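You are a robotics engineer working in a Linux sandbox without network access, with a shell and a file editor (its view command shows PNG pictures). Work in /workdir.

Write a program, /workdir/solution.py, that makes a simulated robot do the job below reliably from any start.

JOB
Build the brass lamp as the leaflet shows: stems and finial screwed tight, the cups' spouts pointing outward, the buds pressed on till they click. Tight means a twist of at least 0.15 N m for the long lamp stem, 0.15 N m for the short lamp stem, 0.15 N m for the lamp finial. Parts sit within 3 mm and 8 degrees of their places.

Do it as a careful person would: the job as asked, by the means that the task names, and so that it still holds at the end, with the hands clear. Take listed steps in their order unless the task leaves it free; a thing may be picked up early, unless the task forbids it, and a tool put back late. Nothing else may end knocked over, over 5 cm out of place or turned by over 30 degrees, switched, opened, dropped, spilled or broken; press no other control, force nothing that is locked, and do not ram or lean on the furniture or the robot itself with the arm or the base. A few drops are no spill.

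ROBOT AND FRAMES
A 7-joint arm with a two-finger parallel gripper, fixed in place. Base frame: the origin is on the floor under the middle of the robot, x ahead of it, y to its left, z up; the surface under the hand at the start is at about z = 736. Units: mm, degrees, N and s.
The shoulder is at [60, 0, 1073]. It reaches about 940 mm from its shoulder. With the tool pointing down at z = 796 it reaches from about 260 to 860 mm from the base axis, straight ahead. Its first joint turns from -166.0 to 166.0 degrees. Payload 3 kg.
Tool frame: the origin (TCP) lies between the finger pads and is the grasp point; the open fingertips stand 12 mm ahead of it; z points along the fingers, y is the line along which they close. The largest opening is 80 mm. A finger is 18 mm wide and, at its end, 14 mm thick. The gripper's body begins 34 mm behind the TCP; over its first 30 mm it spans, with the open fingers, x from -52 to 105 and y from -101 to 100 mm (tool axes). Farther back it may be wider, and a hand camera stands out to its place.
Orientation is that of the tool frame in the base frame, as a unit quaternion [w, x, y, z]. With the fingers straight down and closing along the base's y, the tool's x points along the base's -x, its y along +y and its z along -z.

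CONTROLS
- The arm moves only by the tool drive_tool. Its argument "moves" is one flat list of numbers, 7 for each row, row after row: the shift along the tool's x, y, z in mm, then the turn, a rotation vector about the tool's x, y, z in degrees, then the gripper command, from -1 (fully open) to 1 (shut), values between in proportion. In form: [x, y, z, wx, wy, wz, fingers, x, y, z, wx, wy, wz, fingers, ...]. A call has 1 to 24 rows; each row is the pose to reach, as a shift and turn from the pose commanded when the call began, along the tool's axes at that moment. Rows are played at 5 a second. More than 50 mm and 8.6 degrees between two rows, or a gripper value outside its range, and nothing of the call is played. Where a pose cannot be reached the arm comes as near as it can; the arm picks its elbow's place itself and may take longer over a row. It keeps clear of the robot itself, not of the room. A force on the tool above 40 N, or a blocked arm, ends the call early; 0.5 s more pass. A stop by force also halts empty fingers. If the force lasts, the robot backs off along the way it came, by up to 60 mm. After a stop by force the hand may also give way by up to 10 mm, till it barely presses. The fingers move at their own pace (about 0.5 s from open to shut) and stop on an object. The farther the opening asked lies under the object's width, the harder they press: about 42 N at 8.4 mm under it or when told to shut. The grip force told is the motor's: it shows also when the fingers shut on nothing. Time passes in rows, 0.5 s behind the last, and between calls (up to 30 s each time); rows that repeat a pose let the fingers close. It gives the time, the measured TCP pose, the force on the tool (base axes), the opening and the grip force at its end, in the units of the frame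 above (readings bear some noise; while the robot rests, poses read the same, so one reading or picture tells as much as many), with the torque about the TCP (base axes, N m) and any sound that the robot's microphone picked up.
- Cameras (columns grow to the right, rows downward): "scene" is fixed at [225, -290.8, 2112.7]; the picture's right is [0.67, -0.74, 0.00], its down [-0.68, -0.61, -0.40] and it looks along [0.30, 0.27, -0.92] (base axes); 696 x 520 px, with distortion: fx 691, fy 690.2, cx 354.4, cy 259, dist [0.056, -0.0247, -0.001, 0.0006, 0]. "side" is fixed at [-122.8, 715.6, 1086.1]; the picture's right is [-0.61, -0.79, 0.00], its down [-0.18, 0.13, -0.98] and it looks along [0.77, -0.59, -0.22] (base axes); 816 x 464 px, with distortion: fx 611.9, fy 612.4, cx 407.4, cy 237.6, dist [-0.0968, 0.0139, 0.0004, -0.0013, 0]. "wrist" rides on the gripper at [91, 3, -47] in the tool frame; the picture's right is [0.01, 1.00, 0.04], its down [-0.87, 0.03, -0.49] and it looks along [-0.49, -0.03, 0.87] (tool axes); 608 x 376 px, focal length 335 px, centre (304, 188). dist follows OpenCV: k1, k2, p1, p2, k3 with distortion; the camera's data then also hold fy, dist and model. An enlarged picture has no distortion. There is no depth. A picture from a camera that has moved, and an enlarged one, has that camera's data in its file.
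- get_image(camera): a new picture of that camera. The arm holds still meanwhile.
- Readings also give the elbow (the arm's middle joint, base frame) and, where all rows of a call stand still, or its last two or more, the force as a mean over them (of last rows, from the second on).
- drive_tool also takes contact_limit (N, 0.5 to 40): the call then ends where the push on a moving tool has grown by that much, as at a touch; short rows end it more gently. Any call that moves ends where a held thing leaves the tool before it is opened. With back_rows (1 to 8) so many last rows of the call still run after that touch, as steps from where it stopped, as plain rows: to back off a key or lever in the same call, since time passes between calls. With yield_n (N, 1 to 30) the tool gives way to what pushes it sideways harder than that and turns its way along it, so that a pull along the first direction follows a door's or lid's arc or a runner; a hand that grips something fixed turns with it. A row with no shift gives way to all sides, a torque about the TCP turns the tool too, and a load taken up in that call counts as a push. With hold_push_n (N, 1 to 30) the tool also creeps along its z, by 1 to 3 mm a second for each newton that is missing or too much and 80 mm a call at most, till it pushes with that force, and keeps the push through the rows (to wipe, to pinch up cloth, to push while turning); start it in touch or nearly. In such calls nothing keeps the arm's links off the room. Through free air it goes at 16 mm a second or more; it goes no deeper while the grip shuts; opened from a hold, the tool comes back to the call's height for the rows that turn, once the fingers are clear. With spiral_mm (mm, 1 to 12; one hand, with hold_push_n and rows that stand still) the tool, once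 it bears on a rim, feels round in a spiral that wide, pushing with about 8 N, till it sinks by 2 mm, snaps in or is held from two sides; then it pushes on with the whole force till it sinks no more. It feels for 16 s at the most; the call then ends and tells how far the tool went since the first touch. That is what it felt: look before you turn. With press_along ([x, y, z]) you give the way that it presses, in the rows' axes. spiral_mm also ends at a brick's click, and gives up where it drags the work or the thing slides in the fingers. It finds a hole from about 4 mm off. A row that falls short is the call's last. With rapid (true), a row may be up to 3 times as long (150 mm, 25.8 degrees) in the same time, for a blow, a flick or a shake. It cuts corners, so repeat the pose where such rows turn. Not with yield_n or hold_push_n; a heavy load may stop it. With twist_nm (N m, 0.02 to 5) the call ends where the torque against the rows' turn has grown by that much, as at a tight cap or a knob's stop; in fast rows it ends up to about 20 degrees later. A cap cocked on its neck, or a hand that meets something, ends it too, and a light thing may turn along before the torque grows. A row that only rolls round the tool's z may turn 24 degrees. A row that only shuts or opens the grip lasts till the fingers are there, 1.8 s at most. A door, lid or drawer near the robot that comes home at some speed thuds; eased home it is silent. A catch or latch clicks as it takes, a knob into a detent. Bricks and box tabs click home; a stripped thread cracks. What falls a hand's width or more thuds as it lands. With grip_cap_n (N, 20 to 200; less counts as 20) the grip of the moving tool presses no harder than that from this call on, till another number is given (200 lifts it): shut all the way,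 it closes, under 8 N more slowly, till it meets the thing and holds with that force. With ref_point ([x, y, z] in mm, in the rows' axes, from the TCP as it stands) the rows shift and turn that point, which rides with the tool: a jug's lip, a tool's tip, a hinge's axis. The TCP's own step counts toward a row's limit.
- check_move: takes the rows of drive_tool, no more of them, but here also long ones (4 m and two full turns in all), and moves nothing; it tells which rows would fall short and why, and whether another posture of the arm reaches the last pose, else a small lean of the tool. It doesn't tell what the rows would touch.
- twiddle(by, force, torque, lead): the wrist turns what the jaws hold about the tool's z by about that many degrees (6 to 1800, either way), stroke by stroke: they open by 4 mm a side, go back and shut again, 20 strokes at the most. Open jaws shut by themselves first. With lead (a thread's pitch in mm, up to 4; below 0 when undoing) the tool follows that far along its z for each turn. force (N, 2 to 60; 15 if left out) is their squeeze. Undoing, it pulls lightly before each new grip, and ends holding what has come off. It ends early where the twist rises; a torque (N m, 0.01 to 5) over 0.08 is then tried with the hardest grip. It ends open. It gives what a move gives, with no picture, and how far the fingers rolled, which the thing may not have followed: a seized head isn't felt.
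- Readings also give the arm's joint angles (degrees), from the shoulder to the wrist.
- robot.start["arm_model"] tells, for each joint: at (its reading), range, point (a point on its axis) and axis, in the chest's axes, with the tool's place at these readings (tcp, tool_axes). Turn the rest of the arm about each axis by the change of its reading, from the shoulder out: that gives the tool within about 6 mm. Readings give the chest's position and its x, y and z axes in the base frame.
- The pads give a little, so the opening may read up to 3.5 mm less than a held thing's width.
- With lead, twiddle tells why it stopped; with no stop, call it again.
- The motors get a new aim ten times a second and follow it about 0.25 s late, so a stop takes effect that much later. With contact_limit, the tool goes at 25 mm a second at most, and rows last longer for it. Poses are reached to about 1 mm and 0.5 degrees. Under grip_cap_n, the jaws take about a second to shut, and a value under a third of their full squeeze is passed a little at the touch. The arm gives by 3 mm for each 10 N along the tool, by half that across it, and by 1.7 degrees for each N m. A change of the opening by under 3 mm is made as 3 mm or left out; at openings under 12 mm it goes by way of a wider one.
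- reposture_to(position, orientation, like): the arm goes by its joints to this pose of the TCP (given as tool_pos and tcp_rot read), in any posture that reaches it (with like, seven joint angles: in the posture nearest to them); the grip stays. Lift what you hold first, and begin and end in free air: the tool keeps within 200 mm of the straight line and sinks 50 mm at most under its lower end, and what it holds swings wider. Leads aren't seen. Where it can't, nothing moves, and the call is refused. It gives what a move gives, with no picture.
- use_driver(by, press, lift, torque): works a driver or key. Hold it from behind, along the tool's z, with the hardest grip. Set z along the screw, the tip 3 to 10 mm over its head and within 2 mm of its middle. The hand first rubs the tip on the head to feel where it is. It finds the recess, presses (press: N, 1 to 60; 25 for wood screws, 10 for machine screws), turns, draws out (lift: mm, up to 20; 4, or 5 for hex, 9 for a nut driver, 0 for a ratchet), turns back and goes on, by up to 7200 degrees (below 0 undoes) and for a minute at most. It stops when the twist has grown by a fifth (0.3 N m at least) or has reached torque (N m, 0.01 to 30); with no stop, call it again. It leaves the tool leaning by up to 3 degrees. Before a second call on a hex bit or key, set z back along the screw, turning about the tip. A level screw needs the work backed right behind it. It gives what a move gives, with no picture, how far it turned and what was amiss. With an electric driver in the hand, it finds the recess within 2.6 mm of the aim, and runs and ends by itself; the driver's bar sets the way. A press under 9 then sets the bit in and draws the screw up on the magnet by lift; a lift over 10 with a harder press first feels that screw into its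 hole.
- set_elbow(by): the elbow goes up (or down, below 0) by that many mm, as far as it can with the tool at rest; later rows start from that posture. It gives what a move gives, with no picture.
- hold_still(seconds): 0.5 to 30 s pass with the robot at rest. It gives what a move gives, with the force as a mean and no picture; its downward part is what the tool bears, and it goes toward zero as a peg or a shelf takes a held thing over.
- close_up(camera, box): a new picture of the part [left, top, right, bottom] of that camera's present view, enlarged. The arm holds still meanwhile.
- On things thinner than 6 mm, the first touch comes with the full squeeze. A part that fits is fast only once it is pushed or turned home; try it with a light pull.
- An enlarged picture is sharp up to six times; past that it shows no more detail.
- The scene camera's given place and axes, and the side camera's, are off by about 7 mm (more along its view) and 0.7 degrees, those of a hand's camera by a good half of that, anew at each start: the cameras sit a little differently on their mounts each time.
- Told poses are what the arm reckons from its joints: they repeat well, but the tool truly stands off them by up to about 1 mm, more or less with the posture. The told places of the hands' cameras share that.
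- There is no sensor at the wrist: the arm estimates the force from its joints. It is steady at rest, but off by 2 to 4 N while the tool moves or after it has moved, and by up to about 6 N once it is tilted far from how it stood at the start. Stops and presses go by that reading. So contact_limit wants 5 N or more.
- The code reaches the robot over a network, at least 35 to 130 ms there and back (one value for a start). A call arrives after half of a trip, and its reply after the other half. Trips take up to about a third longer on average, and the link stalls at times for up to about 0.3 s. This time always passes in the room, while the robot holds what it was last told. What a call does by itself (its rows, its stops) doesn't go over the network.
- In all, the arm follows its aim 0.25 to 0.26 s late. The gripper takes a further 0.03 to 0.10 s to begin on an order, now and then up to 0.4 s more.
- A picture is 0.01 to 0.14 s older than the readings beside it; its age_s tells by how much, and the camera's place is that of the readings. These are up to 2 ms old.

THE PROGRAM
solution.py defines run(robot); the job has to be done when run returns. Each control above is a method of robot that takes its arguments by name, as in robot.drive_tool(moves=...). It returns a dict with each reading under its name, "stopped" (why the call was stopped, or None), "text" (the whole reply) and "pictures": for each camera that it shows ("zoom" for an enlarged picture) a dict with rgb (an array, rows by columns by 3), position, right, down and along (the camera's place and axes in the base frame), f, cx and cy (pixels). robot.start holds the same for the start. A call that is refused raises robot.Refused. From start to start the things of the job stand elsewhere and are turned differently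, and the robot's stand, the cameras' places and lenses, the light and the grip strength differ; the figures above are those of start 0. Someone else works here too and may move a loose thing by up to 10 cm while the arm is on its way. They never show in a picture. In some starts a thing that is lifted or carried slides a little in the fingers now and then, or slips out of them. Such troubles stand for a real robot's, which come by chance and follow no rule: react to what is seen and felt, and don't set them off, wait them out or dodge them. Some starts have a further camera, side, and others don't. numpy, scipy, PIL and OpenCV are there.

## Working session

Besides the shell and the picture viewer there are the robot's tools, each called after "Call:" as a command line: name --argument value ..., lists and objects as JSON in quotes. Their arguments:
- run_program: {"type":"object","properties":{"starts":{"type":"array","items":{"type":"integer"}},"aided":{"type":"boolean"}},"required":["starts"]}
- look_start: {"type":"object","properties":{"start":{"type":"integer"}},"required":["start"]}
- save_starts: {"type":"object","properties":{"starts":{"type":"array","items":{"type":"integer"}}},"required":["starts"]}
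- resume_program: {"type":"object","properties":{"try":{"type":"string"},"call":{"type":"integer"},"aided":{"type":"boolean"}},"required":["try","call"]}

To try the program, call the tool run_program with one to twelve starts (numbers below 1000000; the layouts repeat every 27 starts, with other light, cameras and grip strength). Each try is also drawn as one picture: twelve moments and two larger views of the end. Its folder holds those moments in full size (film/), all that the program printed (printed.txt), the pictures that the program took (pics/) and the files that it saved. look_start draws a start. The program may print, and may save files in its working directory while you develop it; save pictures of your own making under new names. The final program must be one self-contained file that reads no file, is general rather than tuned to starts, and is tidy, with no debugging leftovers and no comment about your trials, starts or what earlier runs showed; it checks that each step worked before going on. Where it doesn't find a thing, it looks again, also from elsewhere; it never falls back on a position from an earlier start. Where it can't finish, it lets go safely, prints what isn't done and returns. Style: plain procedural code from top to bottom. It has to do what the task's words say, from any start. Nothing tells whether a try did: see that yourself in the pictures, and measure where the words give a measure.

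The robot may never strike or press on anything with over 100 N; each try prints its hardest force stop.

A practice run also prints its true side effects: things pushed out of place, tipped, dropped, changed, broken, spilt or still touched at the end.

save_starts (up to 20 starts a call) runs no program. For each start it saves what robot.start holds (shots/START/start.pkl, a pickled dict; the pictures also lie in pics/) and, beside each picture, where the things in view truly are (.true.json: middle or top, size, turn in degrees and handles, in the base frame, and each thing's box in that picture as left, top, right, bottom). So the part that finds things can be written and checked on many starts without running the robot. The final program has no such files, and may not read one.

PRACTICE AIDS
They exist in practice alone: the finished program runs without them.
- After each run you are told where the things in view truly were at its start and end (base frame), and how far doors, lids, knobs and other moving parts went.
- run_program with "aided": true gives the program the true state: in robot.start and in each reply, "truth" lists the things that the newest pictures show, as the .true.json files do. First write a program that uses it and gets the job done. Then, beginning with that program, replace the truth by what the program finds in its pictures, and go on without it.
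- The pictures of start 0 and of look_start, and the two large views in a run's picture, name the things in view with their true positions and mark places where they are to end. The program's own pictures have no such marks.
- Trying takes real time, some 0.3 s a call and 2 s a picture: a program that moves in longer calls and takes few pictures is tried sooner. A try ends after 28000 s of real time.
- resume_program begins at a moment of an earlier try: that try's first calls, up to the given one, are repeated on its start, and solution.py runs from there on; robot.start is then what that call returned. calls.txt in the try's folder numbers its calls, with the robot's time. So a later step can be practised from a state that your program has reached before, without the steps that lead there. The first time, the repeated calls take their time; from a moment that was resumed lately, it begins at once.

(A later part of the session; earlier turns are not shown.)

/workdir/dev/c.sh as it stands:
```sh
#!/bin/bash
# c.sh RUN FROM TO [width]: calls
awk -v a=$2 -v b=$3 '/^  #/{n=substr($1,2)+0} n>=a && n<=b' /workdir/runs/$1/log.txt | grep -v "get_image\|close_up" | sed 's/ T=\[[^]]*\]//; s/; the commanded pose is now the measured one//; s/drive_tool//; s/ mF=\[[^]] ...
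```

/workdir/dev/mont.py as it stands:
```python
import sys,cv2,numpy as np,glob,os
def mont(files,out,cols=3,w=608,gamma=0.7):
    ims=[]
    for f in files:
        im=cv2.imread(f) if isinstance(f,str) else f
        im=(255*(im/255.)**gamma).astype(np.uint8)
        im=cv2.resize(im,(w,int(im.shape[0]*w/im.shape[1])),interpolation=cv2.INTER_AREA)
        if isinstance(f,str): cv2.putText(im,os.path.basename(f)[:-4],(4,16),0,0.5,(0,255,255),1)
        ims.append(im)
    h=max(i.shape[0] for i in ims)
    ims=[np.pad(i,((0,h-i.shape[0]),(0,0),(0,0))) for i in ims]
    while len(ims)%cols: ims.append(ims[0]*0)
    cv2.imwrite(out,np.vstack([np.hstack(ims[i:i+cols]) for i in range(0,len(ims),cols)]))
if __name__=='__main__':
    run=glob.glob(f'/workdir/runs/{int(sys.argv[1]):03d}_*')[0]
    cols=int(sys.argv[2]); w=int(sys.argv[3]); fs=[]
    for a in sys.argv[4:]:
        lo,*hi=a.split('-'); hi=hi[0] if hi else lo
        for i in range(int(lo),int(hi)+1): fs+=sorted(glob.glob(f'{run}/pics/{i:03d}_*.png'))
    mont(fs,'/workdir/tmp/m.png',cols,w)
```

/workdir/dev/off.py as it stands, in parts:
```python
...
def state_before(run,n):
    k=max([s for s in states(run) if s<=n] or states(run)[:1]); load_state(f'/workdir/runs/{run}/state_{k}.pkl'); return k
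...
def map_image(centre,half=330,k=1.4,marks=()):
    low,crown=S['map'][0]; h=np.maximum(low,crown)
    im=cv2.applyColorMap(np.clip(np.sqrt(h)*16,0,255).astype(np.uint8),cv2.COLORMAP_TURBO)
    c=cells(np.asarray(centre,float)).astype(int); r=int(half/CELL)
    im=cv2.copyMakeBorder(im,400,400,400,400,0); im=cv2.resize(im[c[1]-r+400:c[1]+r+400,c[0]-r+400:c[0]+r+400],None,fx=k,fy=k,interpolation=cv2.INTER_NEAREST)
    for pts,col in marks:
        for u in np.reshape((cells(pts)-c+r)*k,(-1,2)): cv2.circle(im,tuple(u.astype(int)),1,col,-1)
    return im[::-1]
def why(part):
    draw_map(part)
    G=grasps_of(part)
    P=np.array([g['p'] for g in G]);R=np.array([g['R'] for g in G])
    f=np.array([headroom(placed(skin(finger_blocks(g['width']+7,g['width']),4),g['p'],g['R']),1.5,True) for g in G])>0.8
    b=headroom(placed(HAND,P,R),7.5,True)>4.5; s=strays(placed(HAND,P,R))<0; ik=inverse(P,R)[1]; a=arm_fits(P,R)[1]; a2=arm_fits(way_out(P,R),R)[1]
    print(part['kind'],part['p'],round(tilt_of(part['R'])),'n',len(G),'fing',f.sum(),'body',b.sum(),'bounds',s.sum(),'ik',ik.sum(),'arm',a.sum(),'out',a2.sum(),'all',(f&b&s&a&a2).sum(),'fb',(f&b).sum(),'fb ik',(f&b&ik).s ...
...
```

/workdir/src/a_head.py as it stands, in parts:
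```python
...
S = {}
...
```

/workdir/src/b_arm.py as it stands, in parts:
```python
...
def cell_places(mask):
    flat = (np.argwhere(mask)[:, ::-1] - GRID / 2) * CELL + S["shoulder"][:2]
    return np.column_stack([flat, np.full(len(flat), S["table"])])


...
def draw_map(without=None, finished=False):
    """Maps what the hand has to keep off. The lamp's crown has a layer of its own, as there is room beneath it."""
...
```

```bash
cd /workdir && cat src/d_find.py
```

```text
# ---------------------------------------------------------------- finding things

def blueness(rgb):
    soft = cv2.GaussianBlur(np.asarray(rgb, np.float32), (0, 0), 0.8)
    return np.log((soft[..., 2] + 4) / (soft[..., 0] + 4))


def glimpse_mats(picture):
    """Notes where the scene camera shows the blue mats, and between which directions, right and left."""
    view = {"eye": np.array(picture["position"], float), "f": picture["f"],
            "axes": np.column_stack([picture["right"], picture["down"], picture["along"]]),
            "centre": np.array([picture["cx"], picture["cy"]])}
    blue = blueness(picture["rgb"])
    mask = cv2.erode((blue > np.median(blue) + 0.5).astype(np.uint8), disc(3))
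    points = onto_plane(view, np.argwhere(mask)[:, ::-1], S["table"])
    points = points[(reach_of(points) > 330) & (reach_of(points) < 950)]
    if len(points) < 100:
        points = np.array([table_point(bearing(S["p"]) + azimuth, 600) for azimuth in range(-25, 26)])
    S["bearings"] = np.percentile(bearing(points), [2, 98])
    set_bounds(points[(bearing(points) > S["bearings"][0]) & (bearing(points) < S["bearings"][1])])


def from_above(view, image, height):
    """An image of a view, laid on the map as if it showed the level at this height over the table."""
    origin = np.append(S["shoulder"][:2] - GRID / 2 * CELL, S["table"] + height)
    lens = np.array([[view["f"], 0, view["centre"][0]], [0, view["f"], view["centre"][1]], [0, 0, 1]])
    homography = lens @ view["axes"].T @ np.column_stack([[CELL, 0, 0], [0, CELL, 0], origin - view["eye"]])
    return cv2.warpPerspective(image.astype(np.float32), homography, (GRID, GRID),
                               flags=cv2.INTER_LINEAR | cv2.WARP_INVERSE_MAP)


def find_mats(views):
    """Maps the mats, and the pegs that stand on them, as far as the views show them."""
    seen, blue, marked = np.zeros((3, GRID, GRID), np.float32)
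    for view in views:
        bare = 1 - (cv2.dilate((view["level"] > 0).astype(np.uint8), disc(2)) | view["fingers"])
        mat = (blueness(view["rgb"]) > S["mat tone"]).astype(np.uint8)
        weight = from_above(view, bare, MAT_HEIGHT) * from_above(view, bare, 0) * view["axes"][2, 2] ** 4
        seen += weight
        blue += weight * np.minimum(from_above(view, mat, MAT_HEIGHT), from_above(view, mat, 0))
        light = view["rgb"][..., 2]
        contrast = np.abs(cv2.GaussianBlur(light, (0, 0), 1) / (cv2.medianBlur(light, 15) + 0.1) - 1)
        marked += weight * from_above(view, contrast * cv2.erode(mat * bare, disc(3)), MAT_HEIGHT + 3)
    fresh = seen > 0.1
    S["blue"][fresh] = (blue > 0.6 * seen)[fresh]
    S["pegs"][fresh] = (marked > 0.07 * seen + 0.03)[fresh]
    S["floor"] = blank()
    solid = cv2.morphologyEx(S["blue"], cv2.MORPH_OPEN, disc(3))
    for edge in cv2.findContours(solid, cv2.RETR_EXTERNAL, cv2.CHAIN_APPROX_SIMPLE)[0]:
        if cv2.contourArea(edge) * CELL ** 2 > 15000 and np.linalg.norm(edge.mean((0, 1)) - GRID / 2) * CELL < 900:
            cv2.fillConvexPoly(S["floor"], np.round(cv2.boxPoints(cv2.minAreaRect(edge))).astype(np.int32), MAT_HEIGHT)
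    mats = np.vstack([cell_places(S["floor"]), points_of(S["lamp"])])
    S["off mats"] = distance_to(stamped([mats]))
    set_bounds(mats)


def raised_points(views):
    """Points above the table, from features that neighbouring views share."""
    sift = cv2.SIFT_create(contrastThreshold=0.012)
    features = []
    for view in views:
        grey = cv2.normalize(cv2.cvtColor(view["rgb"], cv2.COLOR_RGB2GRAY), None, 0, 255, cv2.NORM_MINMAX)
        keys, codes = sift.detectAndCompute(grey, 1 - cv2.dilate(view["fingers"], disc(6)))
        if len(keys) > 1:
            rays = rays_of(view, np.array([key.pt for key in keys]))
            features.append((view["eye"], unit(rays), codes))
    points = [np.zeros((0, 3))]
    for (eye, rays, codes), (other_eye, other_rays, other_codes) in zip(features, features[1:]):
        matches = cv2.BFMatcher(crossCheck=True).match(codes, other_codes)
        a, b = rays[[m.queryIdx for m in matches]], other_rays[[m.trainIdx for m in matches]]
        across = np.cross(a, b)
        distance = (np.cross(other_eye - eye, b) * across).sum(1) / (across ** 2).sum(1)
        meet = (np.abs(unit(across) @ (other_eye - eye)) < 3) & (distance > 200) & (distance < 1000)
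        points.append((eye + a * distance[:, None])[meet])
    points = np.vstack(points)
    return points[points[:, 2] > S["table"] + 20]


def steep_sheet(points):
    """Which of the points make up the largest unbroken steep plane among them."""
    trios = points[np.random.default_rng(0).integers(len(points), size=(3000, 3))]
    normals = unit(np.cross(trios[:, 1] - trios[:, 0], trios[:, 2] - trios[:, 0]) + 1e-9)
    on_plane = np.abs(normals @ points.T - (normals * trios[:, 0]).sum(1, keepdims=True)) < 8
    members = np.flatnonzero(on_plane[np.argmax(on_plane.sum(1) * (np.abs(normals[:, 2]) < 0.75))])
    gaps = np.linalg.norm(points[members, None] - points[members], axis=2)
    dense = (gaps < 50).sum(1) > 5
    groups = connected_components((gaps < 95) & dense & dense[:, None])[1]
    return members[groups == np.bincount(groups).argmax()]


def find_leaflets(views):
    """Maps the leaflets that lean behind and beside the mats."""
    points = raised_points(views)
    slices = []
    #D S["dbg"] = []
    while len(points) > 40:
        members = steep_sheet(points)
        sheet, points = points[members], np.delete(points, members, 0)
        if len(sheet) < 40:
            break
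        middle = sheet.mean(0)
        normal = np.linalg.svd(sheet - middle, full_matrices=False)[2][2]
        normal *= np.sign(normal @ (S["shoulder"] - middle))
        along = unit(np.cross(UP, normal))
        slope = np.cross(normal, along) / np.cross(normal, along)[2]
        spread = (sheet - middle) @ along
        edge = middle + np.outer([spread.min() - 30, spread.max() + 30], along) + slope * (S["table"] - middle[2])
        behind = edge + 250 * np.cross(UP, along)
        #D S["dbg"].append((len(sheet), round(np.degrees(np.arcsin(normal[2]))), round(np.ptp(spread)), round(sheet[:, 2].max() - S["table"])))
        top = np.percentile(sheet[:, 2], 95) - S["table"]
        if np.ptp(spread) > 120 and top > 120 and 0.15 < normal[2] < 0.75:
            slices += [np.vstack([edge + z * slope + 6 * UP, behind]) for z in np.arange(0, top + 100, 6)]
    S["leaflets"] = stamped(slices)


def resting_turns(kind):
    """Lists of the ways in which a part may rest: one list for each side that it can rest on."""
    sweep, step = {"branch": (72, 6), "bowl": (72, 18), "cup": (360, 30)}.get(kind, (1, 1))
    if kind == "lamp" and len(S["built"]) > STEPS.index("branch"):
        return [[turn("z", yaw) @ S["lamp"]["R"] for yaw in range(-33, 36, 6)]]
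    lying = [[turn("ZYZ", [yaw, tilt, 180]) for yaw in range(0, 360, 15)] for tilt in LYING.get(kind, ())]
    upright = [turn("z", yaw) for yaw in range(0, sweep, step)]
    leaning = [turn("ZYZ", [side, 18, -side]) @ R for side in range(0, 360, 60) for R in upright]
    return [upright] + lying + [leaning] * (kind in ("dish", "bowl", "cup"))


def patches(view):
    """Pixel boxes and areas (mm2) of the brass that nothing accounts for, and their places on the table."""
    mask = cv2.morphologyEx((view["level"] > 0) & (1 - view["hidden"]), cv2.MORPH_OPEN, disc(1))
    found = []
    for x, y, w, h, area in cv2.connectedComponentsWithStats(mask)[2][1:]:
        pixel = np.array([x + w / 2, y + h / 2])
        place = onto_plane(view, pixel, S["table"] + 13)
        scale = (place - view["eye"]) @ view["axes"][:, 2] / view["f"]
        size = max(w, h) * scale
        if area > 30 and area * scale ** 2 > 90 and size < 500 and reach_of(place) < 1000:
            if at_cells(S["leaflets"], place) < 25 and at_cells(S["off mats"], place) < S["search"]:
                found.append({"view": view, "pixel": pixel, "place": place, "scale": scale, "size": size,
                              "area": area * scale ** 2, "whole": shows(view, place, 0.4 * size + 2)})
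    return found


def guesses(patch, kinds):
    """Parts whose silhouettes resemble a patch of brass, the likeliest first."""
    view = patch["view"]
    grain = max(0.7, patch["size"] / 70)
    zoom, side = patch["scale"] / grain, int((1.5 * patch["size"] + 24) / grain)
    offset = side / 2 - zoom * patch["pixel"]
    evidence = np.sign(view["level"]) * (1 - view["hidden"])
    evidence = cv2.warpAffine(evidence, np.column_stack([zoom * np.eye(2), offset]), (side, side))
    window = dict(view, f=view["f"] * zoom, centre=zoom * view["centre"] + offset, level=evidence)
    found = []
    for kind in kinds:
        for turns in resting_turns(kind):
            tried = []
            for R in turns:
                part = {"kind": kind, "p": np.zeros(3), "R": R}
                part["p"][2] = S["table"] + at_cells(S["floor"], patch["place"]) - points_of(part)[:, 2].min()
                middle = middle_of(part)
                part["p"] += onto_plane(view, patch["pixel"], middle[2]) - middle
                pixels = project(view, points_of(part))
                part["p"] += middle_of(part) - onto_plane(view, (pixels.min(0) + pixels.max(0)) / 2, middle[2])
                mask = silhouette(window, SHAPES[kind], part["p"], R)
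                if not 0.25 < mask.sum() * grain ** 2 / patch["area"] < 2.2:
                    break
                outer = cv2.dilate(mask, disc(3)) - mask
                inner = mask - cv2.erode(mask, disc(3))
                template = (mask / mask.sum() + inner / max(inner.sum(), 1)) / 4 - outer / max(outer.sum(), 1) / 2
                x, y, w, h = cv2.boundingRect(outer | mask)
                scores = cv2.matchTemplate(evidence, template[y:y + h, x:x + w].astype(np.float32), cv2.TM_CCORR)
                _, score, _, corner = cv2.minMaxLoc(scores)
                middle = middle_of(part)
                part["p"] += onto_plane(window, project(window, middle) + corner - (x, y), middle[2]) - middle
                tried.append(dict(part, score=score))
            tried.sort(key=lambda part: -part["score"])
            found += tried[:1] + [part for part in tried if angle_between(part["R"], tried[0]["R"]) > 100][:1]
    return sorted(found, key=lambda part: -part["score"])


def floors_under(part):
    """The heights of the ground near a part's middle: two at the edge of a mat."""
    return S["table"] + np.unique(at_cells(S["floor"], middle_of(part) + ring(8, 0, 8))).astype(float)


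def likely_rests(part):
    """Ways to rest on level ground that may be mistaken for how a part lies."""
    kind, R = part["kind"], part["R"]
    if kind == "bud":
        turns = [np.eye(3)] + [turn("ZY", [heading(R[:, 2]) + yaw, tilt])
                               for yaw in (0, 90, 180, 270) for tilt in LYING[kind]]
    else:
        turns = [tipping(R, tilt) @ R for tilt in (0, 180) if abs(tilt_of(R) - tilt) < (40 if kind == "cup" else 12)]
        turns += [level @ turn("x", 180) for level in turns if kind == "cup"]
    for R, floor in product(turns, floors_under(part)):
        p = part["p"] + middle_of(part) - middle_of(dict(part, R=R))
        yield dict(part, p=p + (floor - points_of(dict(part, p=p, R=R))[:, 2].min()) * UP, R=R)


def fitted(part, views, hold, reaches=(6, 4, 3, 3, 2, 2, 1.5)):
    p, R = fit(SHAPES[part["kind"]], part["p"], part["R"], views, hold, reaches)
    return dict(part, p=p, R=R, score=agreement(dict(part, p=p, R=R), views))


def refit(part, views):
    """The part as the views show it, level on the table or a mat if that suits them, with its score."""
    free = fitted(part, views, FREE)
    rests = [fitted(rest, views, RESTING, (6, 4, 3, 2, 1.5)) for rest in likely_rests(free)]
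    return max(rests + [free], key=lambda part: credible(part) + part["score"] - 0.1 * (part is free))


def best_views(point, views):
    showing = [view for view in views if shows(view, point, 5)]
    return sorted(showing, key=lambda view: np.linalg.norm(point - view["eye"]) / view["f"])[:5]


def best_spin(part, views, spins):
    """The part, turned about its axis by that one of the angles which suits the views best."""
    return max((dict(part, R=part["R"] @ turn("z", spin)) for spin in spins), key=lambda spun: agreement(spun, views))


def take_stock(views, centre, radius):
    """Brings the list of loose parts up to date round a place. Gives the places of brass that it can't make out."""
    for part in [part for part in S["parts"] if apart(middle_of(part), centre) < radius]:
        showing = best_views(middle_of(part), views)
        hide(showing, everything_but(part))
        if not covered(part, showing):
            part.update(refit(part, showing))
            if not credible(part):
                #D log("forget", part["kind"], part["p"], f"tilt {tilt_of(part['R']):.0f} score {part['score']:.2f}")
                forget(part)
    hide(views, everything_but(None))
    waiting = [patch for view in views for patch in patches(view)
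               if apart(patch["place"], centre) < radius and confirmed(patch, views)]
    waiting.sort(key=lambda patch: (not patch["whole"], patch["scale"] / patch["size"]))
    puzzles = []
    for patch in waiting:
        showing = best_views(patch["place"], views)
        hide(showing + [patch["view"]], everything_but(None))
        for rest in patches(patch["view"]):
            tries = sum(apart(place, rest["place"]) < 25 for place in puzzles)
            if apart(rest["place"], patch["place"]) > patch["size"] / 2 or tries > 2:
                continue
            part = recognise(rest, showing)
            if part:
                S["parts"].append(part)
            else:
                puzzles.append(rest["place"])
    return thinned([place for place in puzzles
                    if all(apart(points_of(part), place).min() > 15 for part in everything_but(None))], 50)


def recognise(patch, views):
    """The part that a patch of brass shows, if at least two views bear it out."""
    likely = guesses(patch, sorted(set(STEPS[len(S["built"]):])))
    found = [refit(part, views) for part in likely[:5] if part["score"] > max(0.45, likely[0]["score"] - 0.13)]
    found = [refit(best_spin(part, views, range(0, 360, 10)), views) if part["kind"] == "cup" else part
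             for part in found]
    #D log("  recognise", patch["place"].round(), [(p["kind"], round(tilt_of(p["R"])), round(float(p["score"]), 2)) for p in found], len(views))
    return max((part for part in found if credible(part) and not covered(part, views)),
               key=lambda part: part["score"], default=None)


def credible(part):
    """Whether a part suits its views and lies on the table or a mat, neither floating nor sunk in."""
    points = points_of(part)
    heights = points[:, 2] - S["table"] - at_cells(S["floor"], points[:, None] + ring(8, 0, 4)).min(1)
    return part["score"] > 0.62 and -4 < heights.min() < 14 and reach_of(part["p"]) < 1000


def confirmed(patch, views):
    """Whether most views of its place show brass there."""
    votes = []
    for view in best_views(patch["place"], views):
        x, y = project(view, patch["place"]).astype(int)
        r = int((6 + patch["size"] / 4) * view["f"] / np.linalg.norm(patch["place"] - view["eye"]))
        window = np.s_[max(y - r, 0):y + r + 1, max(x - r, 0):x + r + 1]
        if not view["fingers"][y, x]:
            votes.append(((view["level"][window] > 0) & (view["hidden"][window] == 0)).mean() > 0.08)
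    return len(votes) > 0 and np.mean(votes) > 0.55


def covered(part, views):
    """Whether fewer than two views show the better half of a part."""
    masks = [silhouette(view, SHAPES[part["kind"]], part["p"], part["R"]) for view in views]
    return sum(2 * int((mask & view["hidden"]).sum()) < mask.sum() for mask, view in zip(masks, views)) < 2


def everything_but(part):
    return [other for other in S["parts"] + [S["lamp"]] if other and other is not part]


def forget(part):
    S["parts"] = [other for other in S["parts"] if other is not part]


def find_lamp(views):
    """Looks for the lamp, as far as it is built, anywhere in the views."""
    hide(views, [])
    large = sorted((patch for view in views for patch in patches(view) if patch["area"] > 7000),
                   key=lambda patch: (not patch["whole"], patch["scale"]))
    likely = [part for patch in large[:8] for part in guesses(patch, ["lamp"])[:1]]
    best = max(likely, key=lambda part: part["score"], default=None)
    if not best or best["score"] < 0.45:
        return False
    p, R = fit(SHAPES["lamp"], best["p"], best["R"], best_views(best["p"], views), UPRIGHT, (16, 12, 8, 6, 4, 3))
    S["lamp"] = dict(best, p=p, R=R)
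    return True


def go_and_look(target, pitch, distance, around=0, points=None):
    """Looks at a place from a direction, from farther off where need be. Gives a list of one view or none."""
    R = hand_down(bearing(target) + 180 + around, tilt_of(S["mount"][1]) - pitch)
    for extra in (0, 45, 90):
        p = aim(target, R, distance + extra)
        hand = placed(np.vstack([HAND, *finger_blocks(80, 0)]), p, R)
        if arm_fits(p, R)[1][0] and headroom(hand, 21) > 25 and way_to(p, R):
            travel(p, R)
            return [look(points, 15)]
    return []


def look_over(targets):
    """Views of some places on the table, the nearest place first: from the robot's side, or else from the lamp's."""
    targets, views, last = list(targets), [], S["p"]
    while targets:
        last = targets.pop(int(np.argmin([np.linalg.norm(target - last) for target in targets])))
        pitch = np.interp(reach_of(last), [400, 590, 750, 900], [5, 20, 33, 50])
        outward = wrap(heading(last - S["lamp"]["p"]) - bearing(last))
        views += go_and_look(last, pitch, 300) or go_and_look(last, max(pitch, 38), 300, outward)
    return views


def lookouts(nearest, farthest):
    """Places, a picture's overlap apart, that lie so far off the mats and what is between them."""
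    targets = np.array([table_point(azimuth, reach) for reach in (300, 420, 580, 740, 880)
                        for azimuth in bearing(S["lamp"]["p"]) + np.degrees(np.arange(-4.5, 5) * 160 / reach)])
    off = at_cells(S["off mats"], targets) + 70 * (np.abs(reach_of(targets) - 580) > 200)
    return targets[(off >= nearest) & (off < farthest)]


def overview():
    """Views across the table from the robot's side: a far row and a near row."""
    azimuths = np.linspace(S["bearings"][0] + 10, S["bearings"][1] - 10, 6)
    if abs(bearing(S["p"]) - azimuths[0]) > abs(bearing(S["p"]) - azimuths[-1]):
        azimuths = azimuths[::-1]
    far = [view for azimuth in azimuths for view in go_and_look(table_point(azimuth, 730), 52, 490)]
    return far + [view for azimuth in azimuths[-2:0:-1] for view in go_and_look(table_point(azimuth, 560), 32, 430)]


def calibrate():
    """Learns the hand camera's true place and the table's height from views all round the foot."""
    lamp, views = S["lamp"], []
    for around, pitch, distance, aside in ((0, 38, 360, 170), (-75, 33, 220, 100), (0, 4, 240, -100), (0, 30, 178, 0),
                                           (80, 15, 230, -100), (160, 30, 178, 0), (80, 35, 240, 100)):
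        target = lamp["p"] + aside * toward(bearing(lamp["p"]) + around + 90)
        views += go_and_look(target, pitch, distance, around + bearing(lamp["p"]) - bearing(target), points_of(lamp))
    lamp["p"] = fit(SHAPES["foot"], lamp["p"], lamp["R"], views, UPRIGHT, (12, 10, 8, 6, 4, 3, 2, 1.5, 1.5), True)[0]
    #D log("calibrated", lamp["p"], S["fix"][:3], np.degrees(S["fix"][3:]), np.array([agreement(lamp, [view]) for view in views]))
    if len(views) < 4 or min(agreement(lamp, [view]) for view in views) < 0.5:
        S["fix"] = np.zeros(6)
        raise RuntimeError("the views of the foot disagree")
    S["table"] = lamp["p"][2]
    S["calibrated"] = True


def missing():
    """The kinds of part of which too few are known."""
    known = [part["kind"] for part in S["parts"] + S["built"]]
    return [kind for kind in SEATS if known.count(kind) < STEPS.count(kind)]


def find_bearings():
    """The first look at the table: finds the foot and the leaflets, and calibrates the camera. Gives its views."""
    views = overview()
    find_leaflets(views)
    if not find_lamp(views):
        S["bearings"] = S["bearings"] + [-8, 8]
        raise RuntimeError("the lamp's foot isn't to be seen")
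    draw_map()
    calibrate()
    for view in views:
        place_view(view)
    find_leaflets(views)
    tones = np.concatenate([blueness(view["rgb"])[(view["level"] < 0) & (view["fingers"] == 0)] for view in views[-4:]])
    S["mat tone"] = np.percentile(tones, [35, 95]).mean()
    find_mats(views)
    return views


def survey():
    """Finds the mats and the loose parts, looking farther and closer while any is missing."""
    S["jaws"], S["search"] = 80, 170
    draw_map()
    views = [] if S["calibrated"] else find_bearings()
    views += look_over(lookouts(0, 70))
    find_mats(views)
    settle_stock(views)
    if missing():
        S["search"] = 400
        settle_stock(views + look_over(lookouts(70, 260)) + overview())
    set_bounds(cell_places(S["off mats"] == 0))
    S["stale"] = False
    #D log("STOCK", missing(), *[f"\n   {p['kind']} {p['p']} r={reach_of(p['p']):.0f} tilt={tilt_of(p['R']):.0f} {p['score']:.2f}" for p in S["parts"]])


def settle_stock(views):
    """Takes stock of the whole table, and has a closer look at what stays unclear."""
    puzzles = take_stock(views, S["shoulder"], np.inf)
    #D log("puzzles", puzzles)
    for place in sorted(puzzles, key=lambda place: at_cells(S["off mats"], place))[:6]:
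        if missing():
            draw_map()
            pitch = np.interp(reach_of(place), [400, 750, 900], [15, 33, 50])
            closer = [view for around in (-35, 0, 35) for view in go_and_look(place, pitch + abs(around) / 4, 230, around)]
            take_stock(closer, place, 70)
```

```bash
cd /workdir && ls runs/024_start143 | head; grep -h "^calibrated" runs/024_start1*/log.txt; for r in 017 018 019 020; do ls -d runs/${r}_* | head -1; done; grep "^calibrated" runs/020_start1*/log.txt | cut -c6-; grep "^calibrated" runs/01[4-9]_start1*/log.txt | cut -c6-
```

```text
calls.txt
film
film.png
log.txt
pics
printed.txt
solution.py
state_1000.pkl
state_1042.pkl
state_1084.pkl
calibrated [608.79 -11.59 742.12] [3.02 4.44 2.46] [-0.32  0.06  0.06] [0.95 0.97 0.99 0.98 0.98 0.98 0.94]
calibrated [625.02  82.43 750.9 ] [ 0.8  -0.84  3.09] [0.16 0.24 0.05] [0.94 0.93 0.98 0.98 0.96 0.97 0.94]
calibrated [528.38 114.54 744.37] [0.8  2.39 4.15] [-0.25 -0.22 -0.42] [0.94 0.94 0.91 0.94 0.94 0.97 0.91]
calibrated [644.48 103.11 728.99] [-0.76 -0.33 -0.23] [0.21 0.19 0.25] [0.96 0.   0.   0.   0.   0.   0.  ]
calibrated [553.55  86.87 738.14] [-0.8   3.41 -4.6 ] [-0.26 -0.08  0.25] [0.94 0.94 0.97 0.96 0.97 0.98 0.92]
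calibrated [601.44  63.8  741.42] [-0.97  2.51  7.26] [0.15 0.17 0.01] [0.96 0.98 0.98 0.98 0.97 0.98 0.97]
calibrated [653.07  24.2  738.74] [-3.12  1.4  -5.25] [ 0.29 -0.18  0.03] [0.94 0.92 0.98 0.99 0.97 0.97 0.96]
calibrated [418.23 464.27 744.13] [-2.31 -3.2  -3.27] [ 0.39  0.07 -0.1 ] [0.97 0.91 0.99 0.97 0.98 0.94 0.91]
calibrated [469.27 503.19 742.76] [ 1.48  2.93 -3.71] [-0.09  0.48  0.04] [0.97 0.96 0.97 0.97 0.96 0.95 0.93]
calibrated [622.91 160.6  737.32] [-0.81 -1.73 -3.89] [-0.02 -0.08 -0.05] [0.95 0.93 0.98 0.97 0.95 0.92 0.96]
calibrated [567.59 356.22 739.15] [ 5.22 -0.54 -0.59] [-0.02  0.1  -0.45] [0.95 0.92 0.96 0.98 0.96 0.97 0.95]
calibrated [595.4   56.57 735.07] [ 3.45 -0.    8.48] [0.03 0.25 0.03] [0.95 0.95 0.98 0.98 0.98 0.98 0.93]
calibrated [613.71 404.13 744.  ] [-0.25  0.87  1.61] [-0.12 -0.43 -0.32] [0.96 0.93 0.97 0.95 0.96]
runs/017_start108
runs/018_start114
runs/019_start108
runs/020_start120
020_start120/log.txt:calibrated [326.43 626.79 730.97] [-1.16 -1.47  0.72] [-0.08 -0.2   0.44] [0.9  0.93 0.97 0.98 0.97 0.87]
020_start121/log.txt:calibrated [565.39 390.43 739.79] [-4.12 -0.42 -7.14] [-0.    0.14  0.16] [0.96 0.92 0.99 0.96 0.99 0.97 0.96]
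020_start122/log.txt:calibrated [210.53 625.74 739.92] [-0.48  0.51 -0.42] [-0.52 -0.09 -0.26] [0.93 0.92 0.97 0.99 0.96 0.98 0.94]
020_start123/log.txt:calibrated [561.06 115.   736.77] [ 0.66  2.96 -4.39] [-0.11 -0.14  0.55] [0.96 0.94 0.98 0.98 0.95 0.96 0.96]
020_start124/log.txt:calibrated [609.93  83.54 736.66] [-4.19  2.84 -3.15] [-0.25 -0.25 -0.23] [0.92 0.9  0.95 0.94 0.97 0.96 0.95]
020_start125/log.txt:calibrated [540.3   20.51 740.77] [1.9  2.38 4.39] [-0.36 -0.58 -0.2 ] [0.93 0.95 0.97 0.97 0.93 0.96 0.98]
020_start126/log.txt:calibrated [585.24  41.91 734.68] [  0.85  -1.46 -13.9 ] [-0.19 -0.39 -0.27] [0.94 0.89 0.96 0.98 0.96 0.98 0.95]
020_start127/log.txt:calibrated [531.03 320.37 742.  ] [2.84 1.99 0.54] [ 0.19  0.06 -0.55] [0.9  0.89 0.9  0.97 0.96 0.97 0.89]
020_start128/log.txt:calibrated [525.99 431.54 733.27] [ 2.35  2.39 -8.41] [-0.1  -0.12  0.02] [0.96 0.95 0.98 0.98 0.97 0.98 0.96]
020_start129/log.txt:calibrated [535.31 185.3  743.26] [ 1.54  1.48 -1.55] [-0.03 -0.18  0.11] [0.86 0.87 0.97 0.99 0.97 0.97 0.96]
020_start130/log.txt:calibrated [597.42 397.51 743.04] [-2.22  0.36 -2.55] [-0.03 -0.19  0.01] [0.95 0.95 0.98 0.98 0.98 0.96]
020_start131/log.txt:calibrated [495.55 443.72 739.15] [ 4.35  2.1  -1.96] [-0.31 -0.13 -0.85] [0.93 0.9  0.98 0.01 0.01 0.01 0.02]
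020_start131/log.txt:calibrated [527.91 482.51 734.53] [5.34 1.52 2.35] [-0.21 -0.35 -0.35] [0.94 0.91 0.97 0.95 0.97 0.81]
015_start100/log.txt:calibrated [531.57 319.55 739.87] [ 3.31  2.74 -7.1 ] [ 0.09  0.32 -0.38] [0.95 0.94 0.98 0.99 0.98 0.97 0.95]
015_start101/log.txt:calibrated [527.51 430.61 734.26] [0.81 1.93 1.46] [0.35 0.16 0.11] [0.95 0.92 0.97 0.88 0.99 0.97 0.9 ]
015_start102/log.txt:calibrated [535.46 184.67 739.19] [ 0.38 -2.36  2.48] [ 0.12  0.08 -0.24] [0.96 0.96 0.98 0.97 0.98 0.97 0.92]
015_start103/log.txt:calibrated [598.04 397.06 741.42] [-0.5   2.47  3.6 ] [0.08 0.03 0.16] [0.94 0.94 0.95 0.98 0.98 0.89]
015_start104/log.txt:calibrated [494.93 443.22 747.56] [2.01 1.41 3.09] [ 0.12 -0.08  0.07] [0.9  0.94 0.91 0.99 0.97 0.98 0.94]
015_start105/log.txt:calibrated [608.54 -11.69 747.41] [5.1  1.75 2.39] [-0.69  0.4  -0.13] [0.96 0.96 0.95 0.98 0.94 0.98 0.94]
015_start106/log.txt:calibrated [625.14  81.79 750.84] [ 2.54 -1.15 -4.43] [-0.12 -0.19  0.17] [0.94 0.93 0.98 0.97 0.95 0.86 0.89]
015_start107/log.txt:calibrated [528.88 113.84 732.5 ] [-1.86  3.39 -3.15] [ 0.05 -0.18  0.21] [0.95 0.95 0.98 0.99 0.98 0.98 0.95]
017_start108/log.txt:calibrated [645.5  101.99 738.06] [ 0.18  0.77 -3.28] [ 0.01  0.31 -0.26] [0.95 0.94 0.98 0.98 0.98 0.98 0.95]
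017_start109/log.txt:calibrated [602.63  64.93 744.92] [-4.63 -2.49  1.26] [ 0.38  0.16 -0.52] [0.97 0.86 0.98 0.99 0.94 0.96 0.96]
017_start110/log.txt:calibrated [653.58  22.08 745.78] [ 0.61 -0.89 -2.42] [-0.08 -0.14  0.15] [0.91 0.93 0.97 0.98 0.94 0.97 0.95]
017_start111/log.txt:calibrated [418.01 462.5  731.9 ] [ 2.21 -2.65  1.34] [-0.35 -0.12  0.51] [0.91 0.93 0.97 0.96 0.97 0.96 0.92]
017_start112/log.txt:calibrated [469.75 503.15 747.55] [ 2.07 -3.14 -4.15] [ 0.1   0.05 -0.5 ] [0.95 0.92 0.99 0.98 0.98 0.95]
017_start113/log.txt:calibrated [624.03 159.52 738.17] [-1.39 -0.01  2.34] [ 0.07  0.11 -0.06] [0.93 0.93 0.97 0.99 0.91 0.95 0.94]
017_start114/log.txt:calibrated [566.81 355.8  732.88] [ 2.73 -1.1  -2.27] [-0.29  0.3  -0.02] [0.94 0.94 0.97 0.95 0.97 0.96 0.91]
017_start115/log.txt:calibrated [595.14  57.37 738.28] [-1.58  1.67  1.47] [ 0.06 -0.09  0.13] [0.96 0.96 0.98 0.98 0.96 0.97 0.94]
017_start116/log.txt:calibrated [597.1  334.91 737.12] [-1.53 -0.13 -0.05] [-0.05 -0.18 -0.08] [0.97 0.95 0.98 0.97 0.97 0.95 0.96]
017_start117/log.txt:calibrated [493.91 316.74 731.88] [-2.83 -3.77 -0.35] [0.01 0.39 0.18] [0.96 0.95 0.97 0.98 0.96 0.97 0.94]
017_start118/log.txt:calibrated [689.95 -18.3  732.23] [-0.81  2.39 -2.45] [ 0.08 -0.05 -0.01] [0.95 0.95 0.97 0.98 0.97 0.97 0.96]
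017_start119/log.txt:calibrated [493.02 427.82 740.28] [ 1.13  0.01 -5.02] [ 0.12 -0.25 -0.19] [0.95 0.9  0.98 0.99 0.97 0.98 0.94]
```

```bash
cd /workdir && dev/c.sh 024_start143 18 36 200; cat dev/off.py | head -70; ls runs/024_start143/pics | head -30; cat runs/024_start143/pics/$(ls runs/024_start143/pics | grep json | sed -n 12p) | head -c 900
```

```text
  #19  n=6 to=[0.6,67.0,-0.1,1.0,-0.0,-9.3,-1.0] -> t=20.0 p=[357.1,288.7,1046.8] F=[0.6,-1.1,-0.8] op=80.0 gf=0.1 q=[42,-18,2,140,0,63,-4]
  #21  n=9 to=[-164.1,57.4,54.8,-0.7,-6.0,11.9,-1.0] -> t=23.2 p=[418.6,444.3,974.0] F=[-0.2,-0.2,-1.0] op=80.0 gf=0.2 q=[44,10,7,120,-1,49,15]
  #23  n=15 to=[-206.5,-86.1,105.2,-3.6,4.2,75.0,-1.0] -> t=26.9 p=[635.8,496.6,868.2] F=[-0.1,-0.4,-0.6] op=80.0 gf=0.0 q=[43,53,-6,66,11,61,72]
  #25  n=15 to=[-45.1,-119.8,-8.6,8.8,2.6,-74.5,-1.0] -> t=30.5 p=[596.2,375.3,872.3] F=[-1.2,-0.8,0.1] op=80.0 gf=0.0 q=[31,36,3,94,-2,57,0]
  #27  n=24 to=[-69.3,20.6,-10.2,23.0,0.0,-158.4,-1.0] -> t=36.2 p=[641.0,433.0,872.8] F=[0.4,0.1,-1.2] op=80.0 gf=0.1 q=[13,44,28,89,-31,45,-141]
  #28  n=2 to=[-0.1,-0.2,0.1,-0.1,0.0,-0.0,-1.0] -> t=37.2 p=[640.6,433.5,872.7] F=[-0.2,0.3,-1.6] op=80.0 gf=0.1 q=[14,44,28,89,-31,45,-140]
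  #29 set_elbow by=300 -> t=38.2 p=[641.1,433.1,873.0] F=[-0.7,-0.6,-0.8] op=80.0 gf=0.1 q=[18,43,22,90,-25,43,-144] out of reach,approached as far as the arm can=row 1
  #30  n=1 to=[-0.5,-0.4,0.4,0.2,0.0,-0.1,-1.0] -> t=38.9 p=[639.7,433.4,871.8] F=[-0.1,-0.2,-0.7] op=80.0 gf=0.2 q=[18,43,22,90,-25,43,-143]
  #32  n=15 to=[-102.3,84.3,-25.4,-8.0,-4.2,79.6,-1.0] -> t=42.6 p=[563.5,322.8,882.8] F=[-0.2,0.2,-1.0] op=80.0 gf=0.1 q=[22,23,10,116,-11,41,-75]
calibrated [613.71 404.13 744.  ] [-0.25  0.87  1.61] [-0.12 -0.43 -0.32] [0.96 0.93 0.97 0.95 0.96]
  #34  n=16 to=[73.1,47.2,-66.2,-17.0,12.5,86.8,-1.0] -> t=47.6 p=[552.4,239.1,952.5] F=[-1.3,1.1,-0.3] op=80.0 gf=0.1 q=[27,18,-1,109,0,71,-2]
  #36  n=8 to=[25.3,-148.0,8.2,-5.1,-0.0,15.0,-1.0] -> t=49.9 p=[599.5,96.3,952.6] F=[-0.7,-0.5,-0.3] op=80.0 gf=0.0 q=[20,18,-10,109,2,71,-4]
"""offline helpers: from off import *"""
import glob,json,pickle,sys,time
import re
log=lambda *a:None
for f in sorted(glob.glob('/workdir/src/*.py')): exec(compile(re.sub(r'(?m)^( *)#D ',r'\1',open(f).read()),f,'exec'))
from mont import mont
np.set_printoptions(precision=2,suppress=True,linewidth=200,legacy="1.25")
import zlib
def load_state(f):
    S.update(pickle.loads(zlib.decompress(open(f,'rb').read()))); S["failed"]=[x for x in S["failed"] if isinstance(x,dict)]
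    SHAPES["lamp"] = SHAPES["foot"] + [x for p in S["built"] for x in pieces_of(p)]
    S["off mats"] = distance_to(stamped([np.vstack([cell_places(S["floor"]), points_of(S["lamp"])])])); set_bounds(cell_places(S["off mats"] == 0))
import os,functools
@functools.cache
def pic_index(run):
    calls=[int(l.split()[0]) for l in open(f'/workdir/runs/{run}/calls.txt') if 'get_image' in l or 'close_up' in l]
    files=sorted((f for f in glob.glob(f'/workdir/runs/{run}/pics/*.png') if not os.path.basename(f).startswith('000')),key=lambda f:int(os.path.basename(f).split('_')[0]))
    op={}; o=80; own=[]
    for l in open(f'/workdir/runs/{run}/log.txt'):
        if l.startswith('  #'):
            m=re.search(r' op=([\d.]+)',l); o=float(m[1]) if m else o; op[int(l.split()[0][1:])]=o
    calls=[c for c in calls if c in op]
    return {c:(f,op[c]) for c,f in zip(calls,files)}
def load_view(run,n):
    f,opening=pic_index(run)[n]; j=json.load(open(f[:-3]+'json'))
    j['rgb']=cv2.imread(f)[...,::-1]
    A=Rotation.from_matrix(np.column_stack([j['right'],j['down'],j['along']])).as_matrix()
    S['R']=A@S['mount'][1].T; S['p']=np.array(j['position'])-S['R']@S['mount'][0]; S['opening']=opening
    return dict(make_view(j),n=n)
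def load_views(run,a,b): return [load_view(run,n) for n in pic_index(run) if a<=n<=b]
def states(run): return sorted(int(re.findall(r'state_(\d+)',f)[0]) for f in glob.glob(f'/workdir/runs/{run}/state_*.pkl'))
def state_before(run,n):
    k=max([s for s in states(run) if s<=n] or states(run)[:1]); load_state(f'/workdir/runs/{run}/state_{k}.pkl'); return k
def draw(v,items,k=2,crop=None,level=True):
    im=cv2.resize(v['rgb'][...,::-1].copy(),None,fx=k,fy=k,interpolation=cv2.INTER_CUBIC)
    if level:
        m=(cv2.resize(v['level'],None,fx=k,fy=k)>0).astype(np.uint8); cv2.drawContours(im,cv2.findContours(m,1,1)[0],-1,(255,255,0),1)
    for pieces,p,R in items:
        for u in outline(v,SHAPES[pieces] if isinstance(pieces,str) else pieces,p,R)[1]:
            cv2.circle(im,tuple(np.round((u+0.5)*k-0.5).astype(int)),1,(0,0,255),-1)
    return im if crop is None else im[crop[1]*k:crop[3]*k,crop[0]*k:crop[2]*k]
NAMES = {"lamp foot": "foot", "round drip dish": "dish", "five-armed lamp branch": "branch", "five-lipped oil bowl": "bowl", "spouted oil cup": "cup", "long lamp stem": "long stem", "short lamp stem": "short stem", "lamp finial": "finial", "lamp bud": "bud"}
def revive(v):
    S['p'],S['R']=v['tool']; A=v['told'][1]
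    return make_view(dict(rgb=v['rgb'],position=v['told'][0],right=A[:,0],down=A[:,1],along=A[:,2],f=v['f'],cx=v['centre'][0]+.5,cy=v['centre'][1]+.5))
def load_survey(n):
    w,c,near,T,st=pickle.load(open(f'/workdir/runs/013_start{n}/survey.pkl','rb')); S.clear(); S.update(st)
    return [revive(v) for v in w],[revive(v) for v in c],[revive(v) for v in near],(T['things'] if isinstance(T,dict) else T)
def map_image(centre,half=330,k=1.4,marks=()):
    low,crown=S['map'][0]; h=np.maximum(low,crown)
    im=cv2.applyColorMap(np.clip(np.sqrt(h)*16,0,255).astype(np.uint8),cv2.COLORMAP_TURBO)
    c=cells(np.asarray(centre,float)).astype(int); r=int(half/CELL)
    im=cv2.copyMakeBorder(im,400,400,400,400,0); im=cv2.resize(im[c[1]-r+400:c[1]+r+400,c[0]-r+400:c[0]+r+400],None,fx=k,fy=k,interpolation=cv2.INTER_NEAREST)
    for pts,col in marks:
        for u in np.reshape((cells(pts)-c+r)*k,(-1,2)): cv2.circle(im,tuple(u.astype(int)),1,col,-1)
    return im[::-1]
def why(part):
    draw_map(part)
    G=grasps_of(part)
    P=np.array([g['p'] for g in G]);R=np.array([g['R'] for g in G])
    f=np.array([headroom(placed(skin(finger_blocks(g['width']+7,g['width']),4),g['p'],g['R']),1.5,True) for g in G])>0.8
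    b=headroom(placed(HAND,P,R),7.5,True)>4.5; s=strays(placed(HAND,P,R))<0; ik=inverse(P,R)[1]; a=arm_fits(P,R)[1]; a2=arm_fits(way_out(P,R),R)[1]
    print(part['kind'],part['p'],round(tilt_of(part['R'])),'n',len(G),'fing',f.sum(),'body',b.sum(),'bounds',s.sum(),'ik',ik.sum(),'arm',a.sum(),'out',a2.sum(),'all',(f&b&s&a&a2).sum(),'fb',(f&b).sum(),'fb ik',(f&b&ik).sum())
def brief(g): return g and {k:(round(float(v),1) if np.ndim(v)==0 else v) for k,v in dict(g,R=180-tilt_of(g['R'])).items()}
000_scene.json
000_scene.png
000_side.json
000_side.png
000_wrist.json
000_wrist.png
002_wrist.json
002_wrist.png
004_wrist.json
004_wrist.png
007_wrist.json
007_wrist.png
009_wrist.json
009_wrist.png
011_wrist.json
011_wrist.png
014_wrist.json
014_wrist.png
016_wrist.json
016_wrist.png
018_wrist.json
018_wrist.png
021_wrist.json
021_wrist.png
023_wrist.json
023_wrist.png
026_zoom.json
026_zoom.png
028_zoom.json
028_zoom.png
{"position": [336.2, 188.9, 1104.4], "right": [-0.6041, 0.7916, 0.0918], "down": [0.7054, 0.4776, 0.5238], "along": [0.3708, 0.3812, -0.8469], "f": 330.1, "cx": 304.0, "cy": 188.0, "age_s": 0.031}
```

```bash
cd /workdir/dev && cat > t19.py <<'E'
from off import *
k=state_before('024_start139',860); print(k)
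for p in S['parts']:
    if p['kind']=='cup': why(p); c=p
print(S['table'],S.get('dbg'))
draw_map()
cv2.imwrite('/workdir/tmp/m.png',map_image(c['p'],marks=[(cell_places(np.abs(S['beyond'])<1),(255,255,255))]))
E
python3 t19.py
```

```text
859
cup [819.92  91.79 756.72] 180 n 924 fing 336 body 546 bounds 0 ik 325 arm 91 out 74 all 0 fb 322 fb ik 156
742.7596987258048 [(639, 30, 412, 236)]
```

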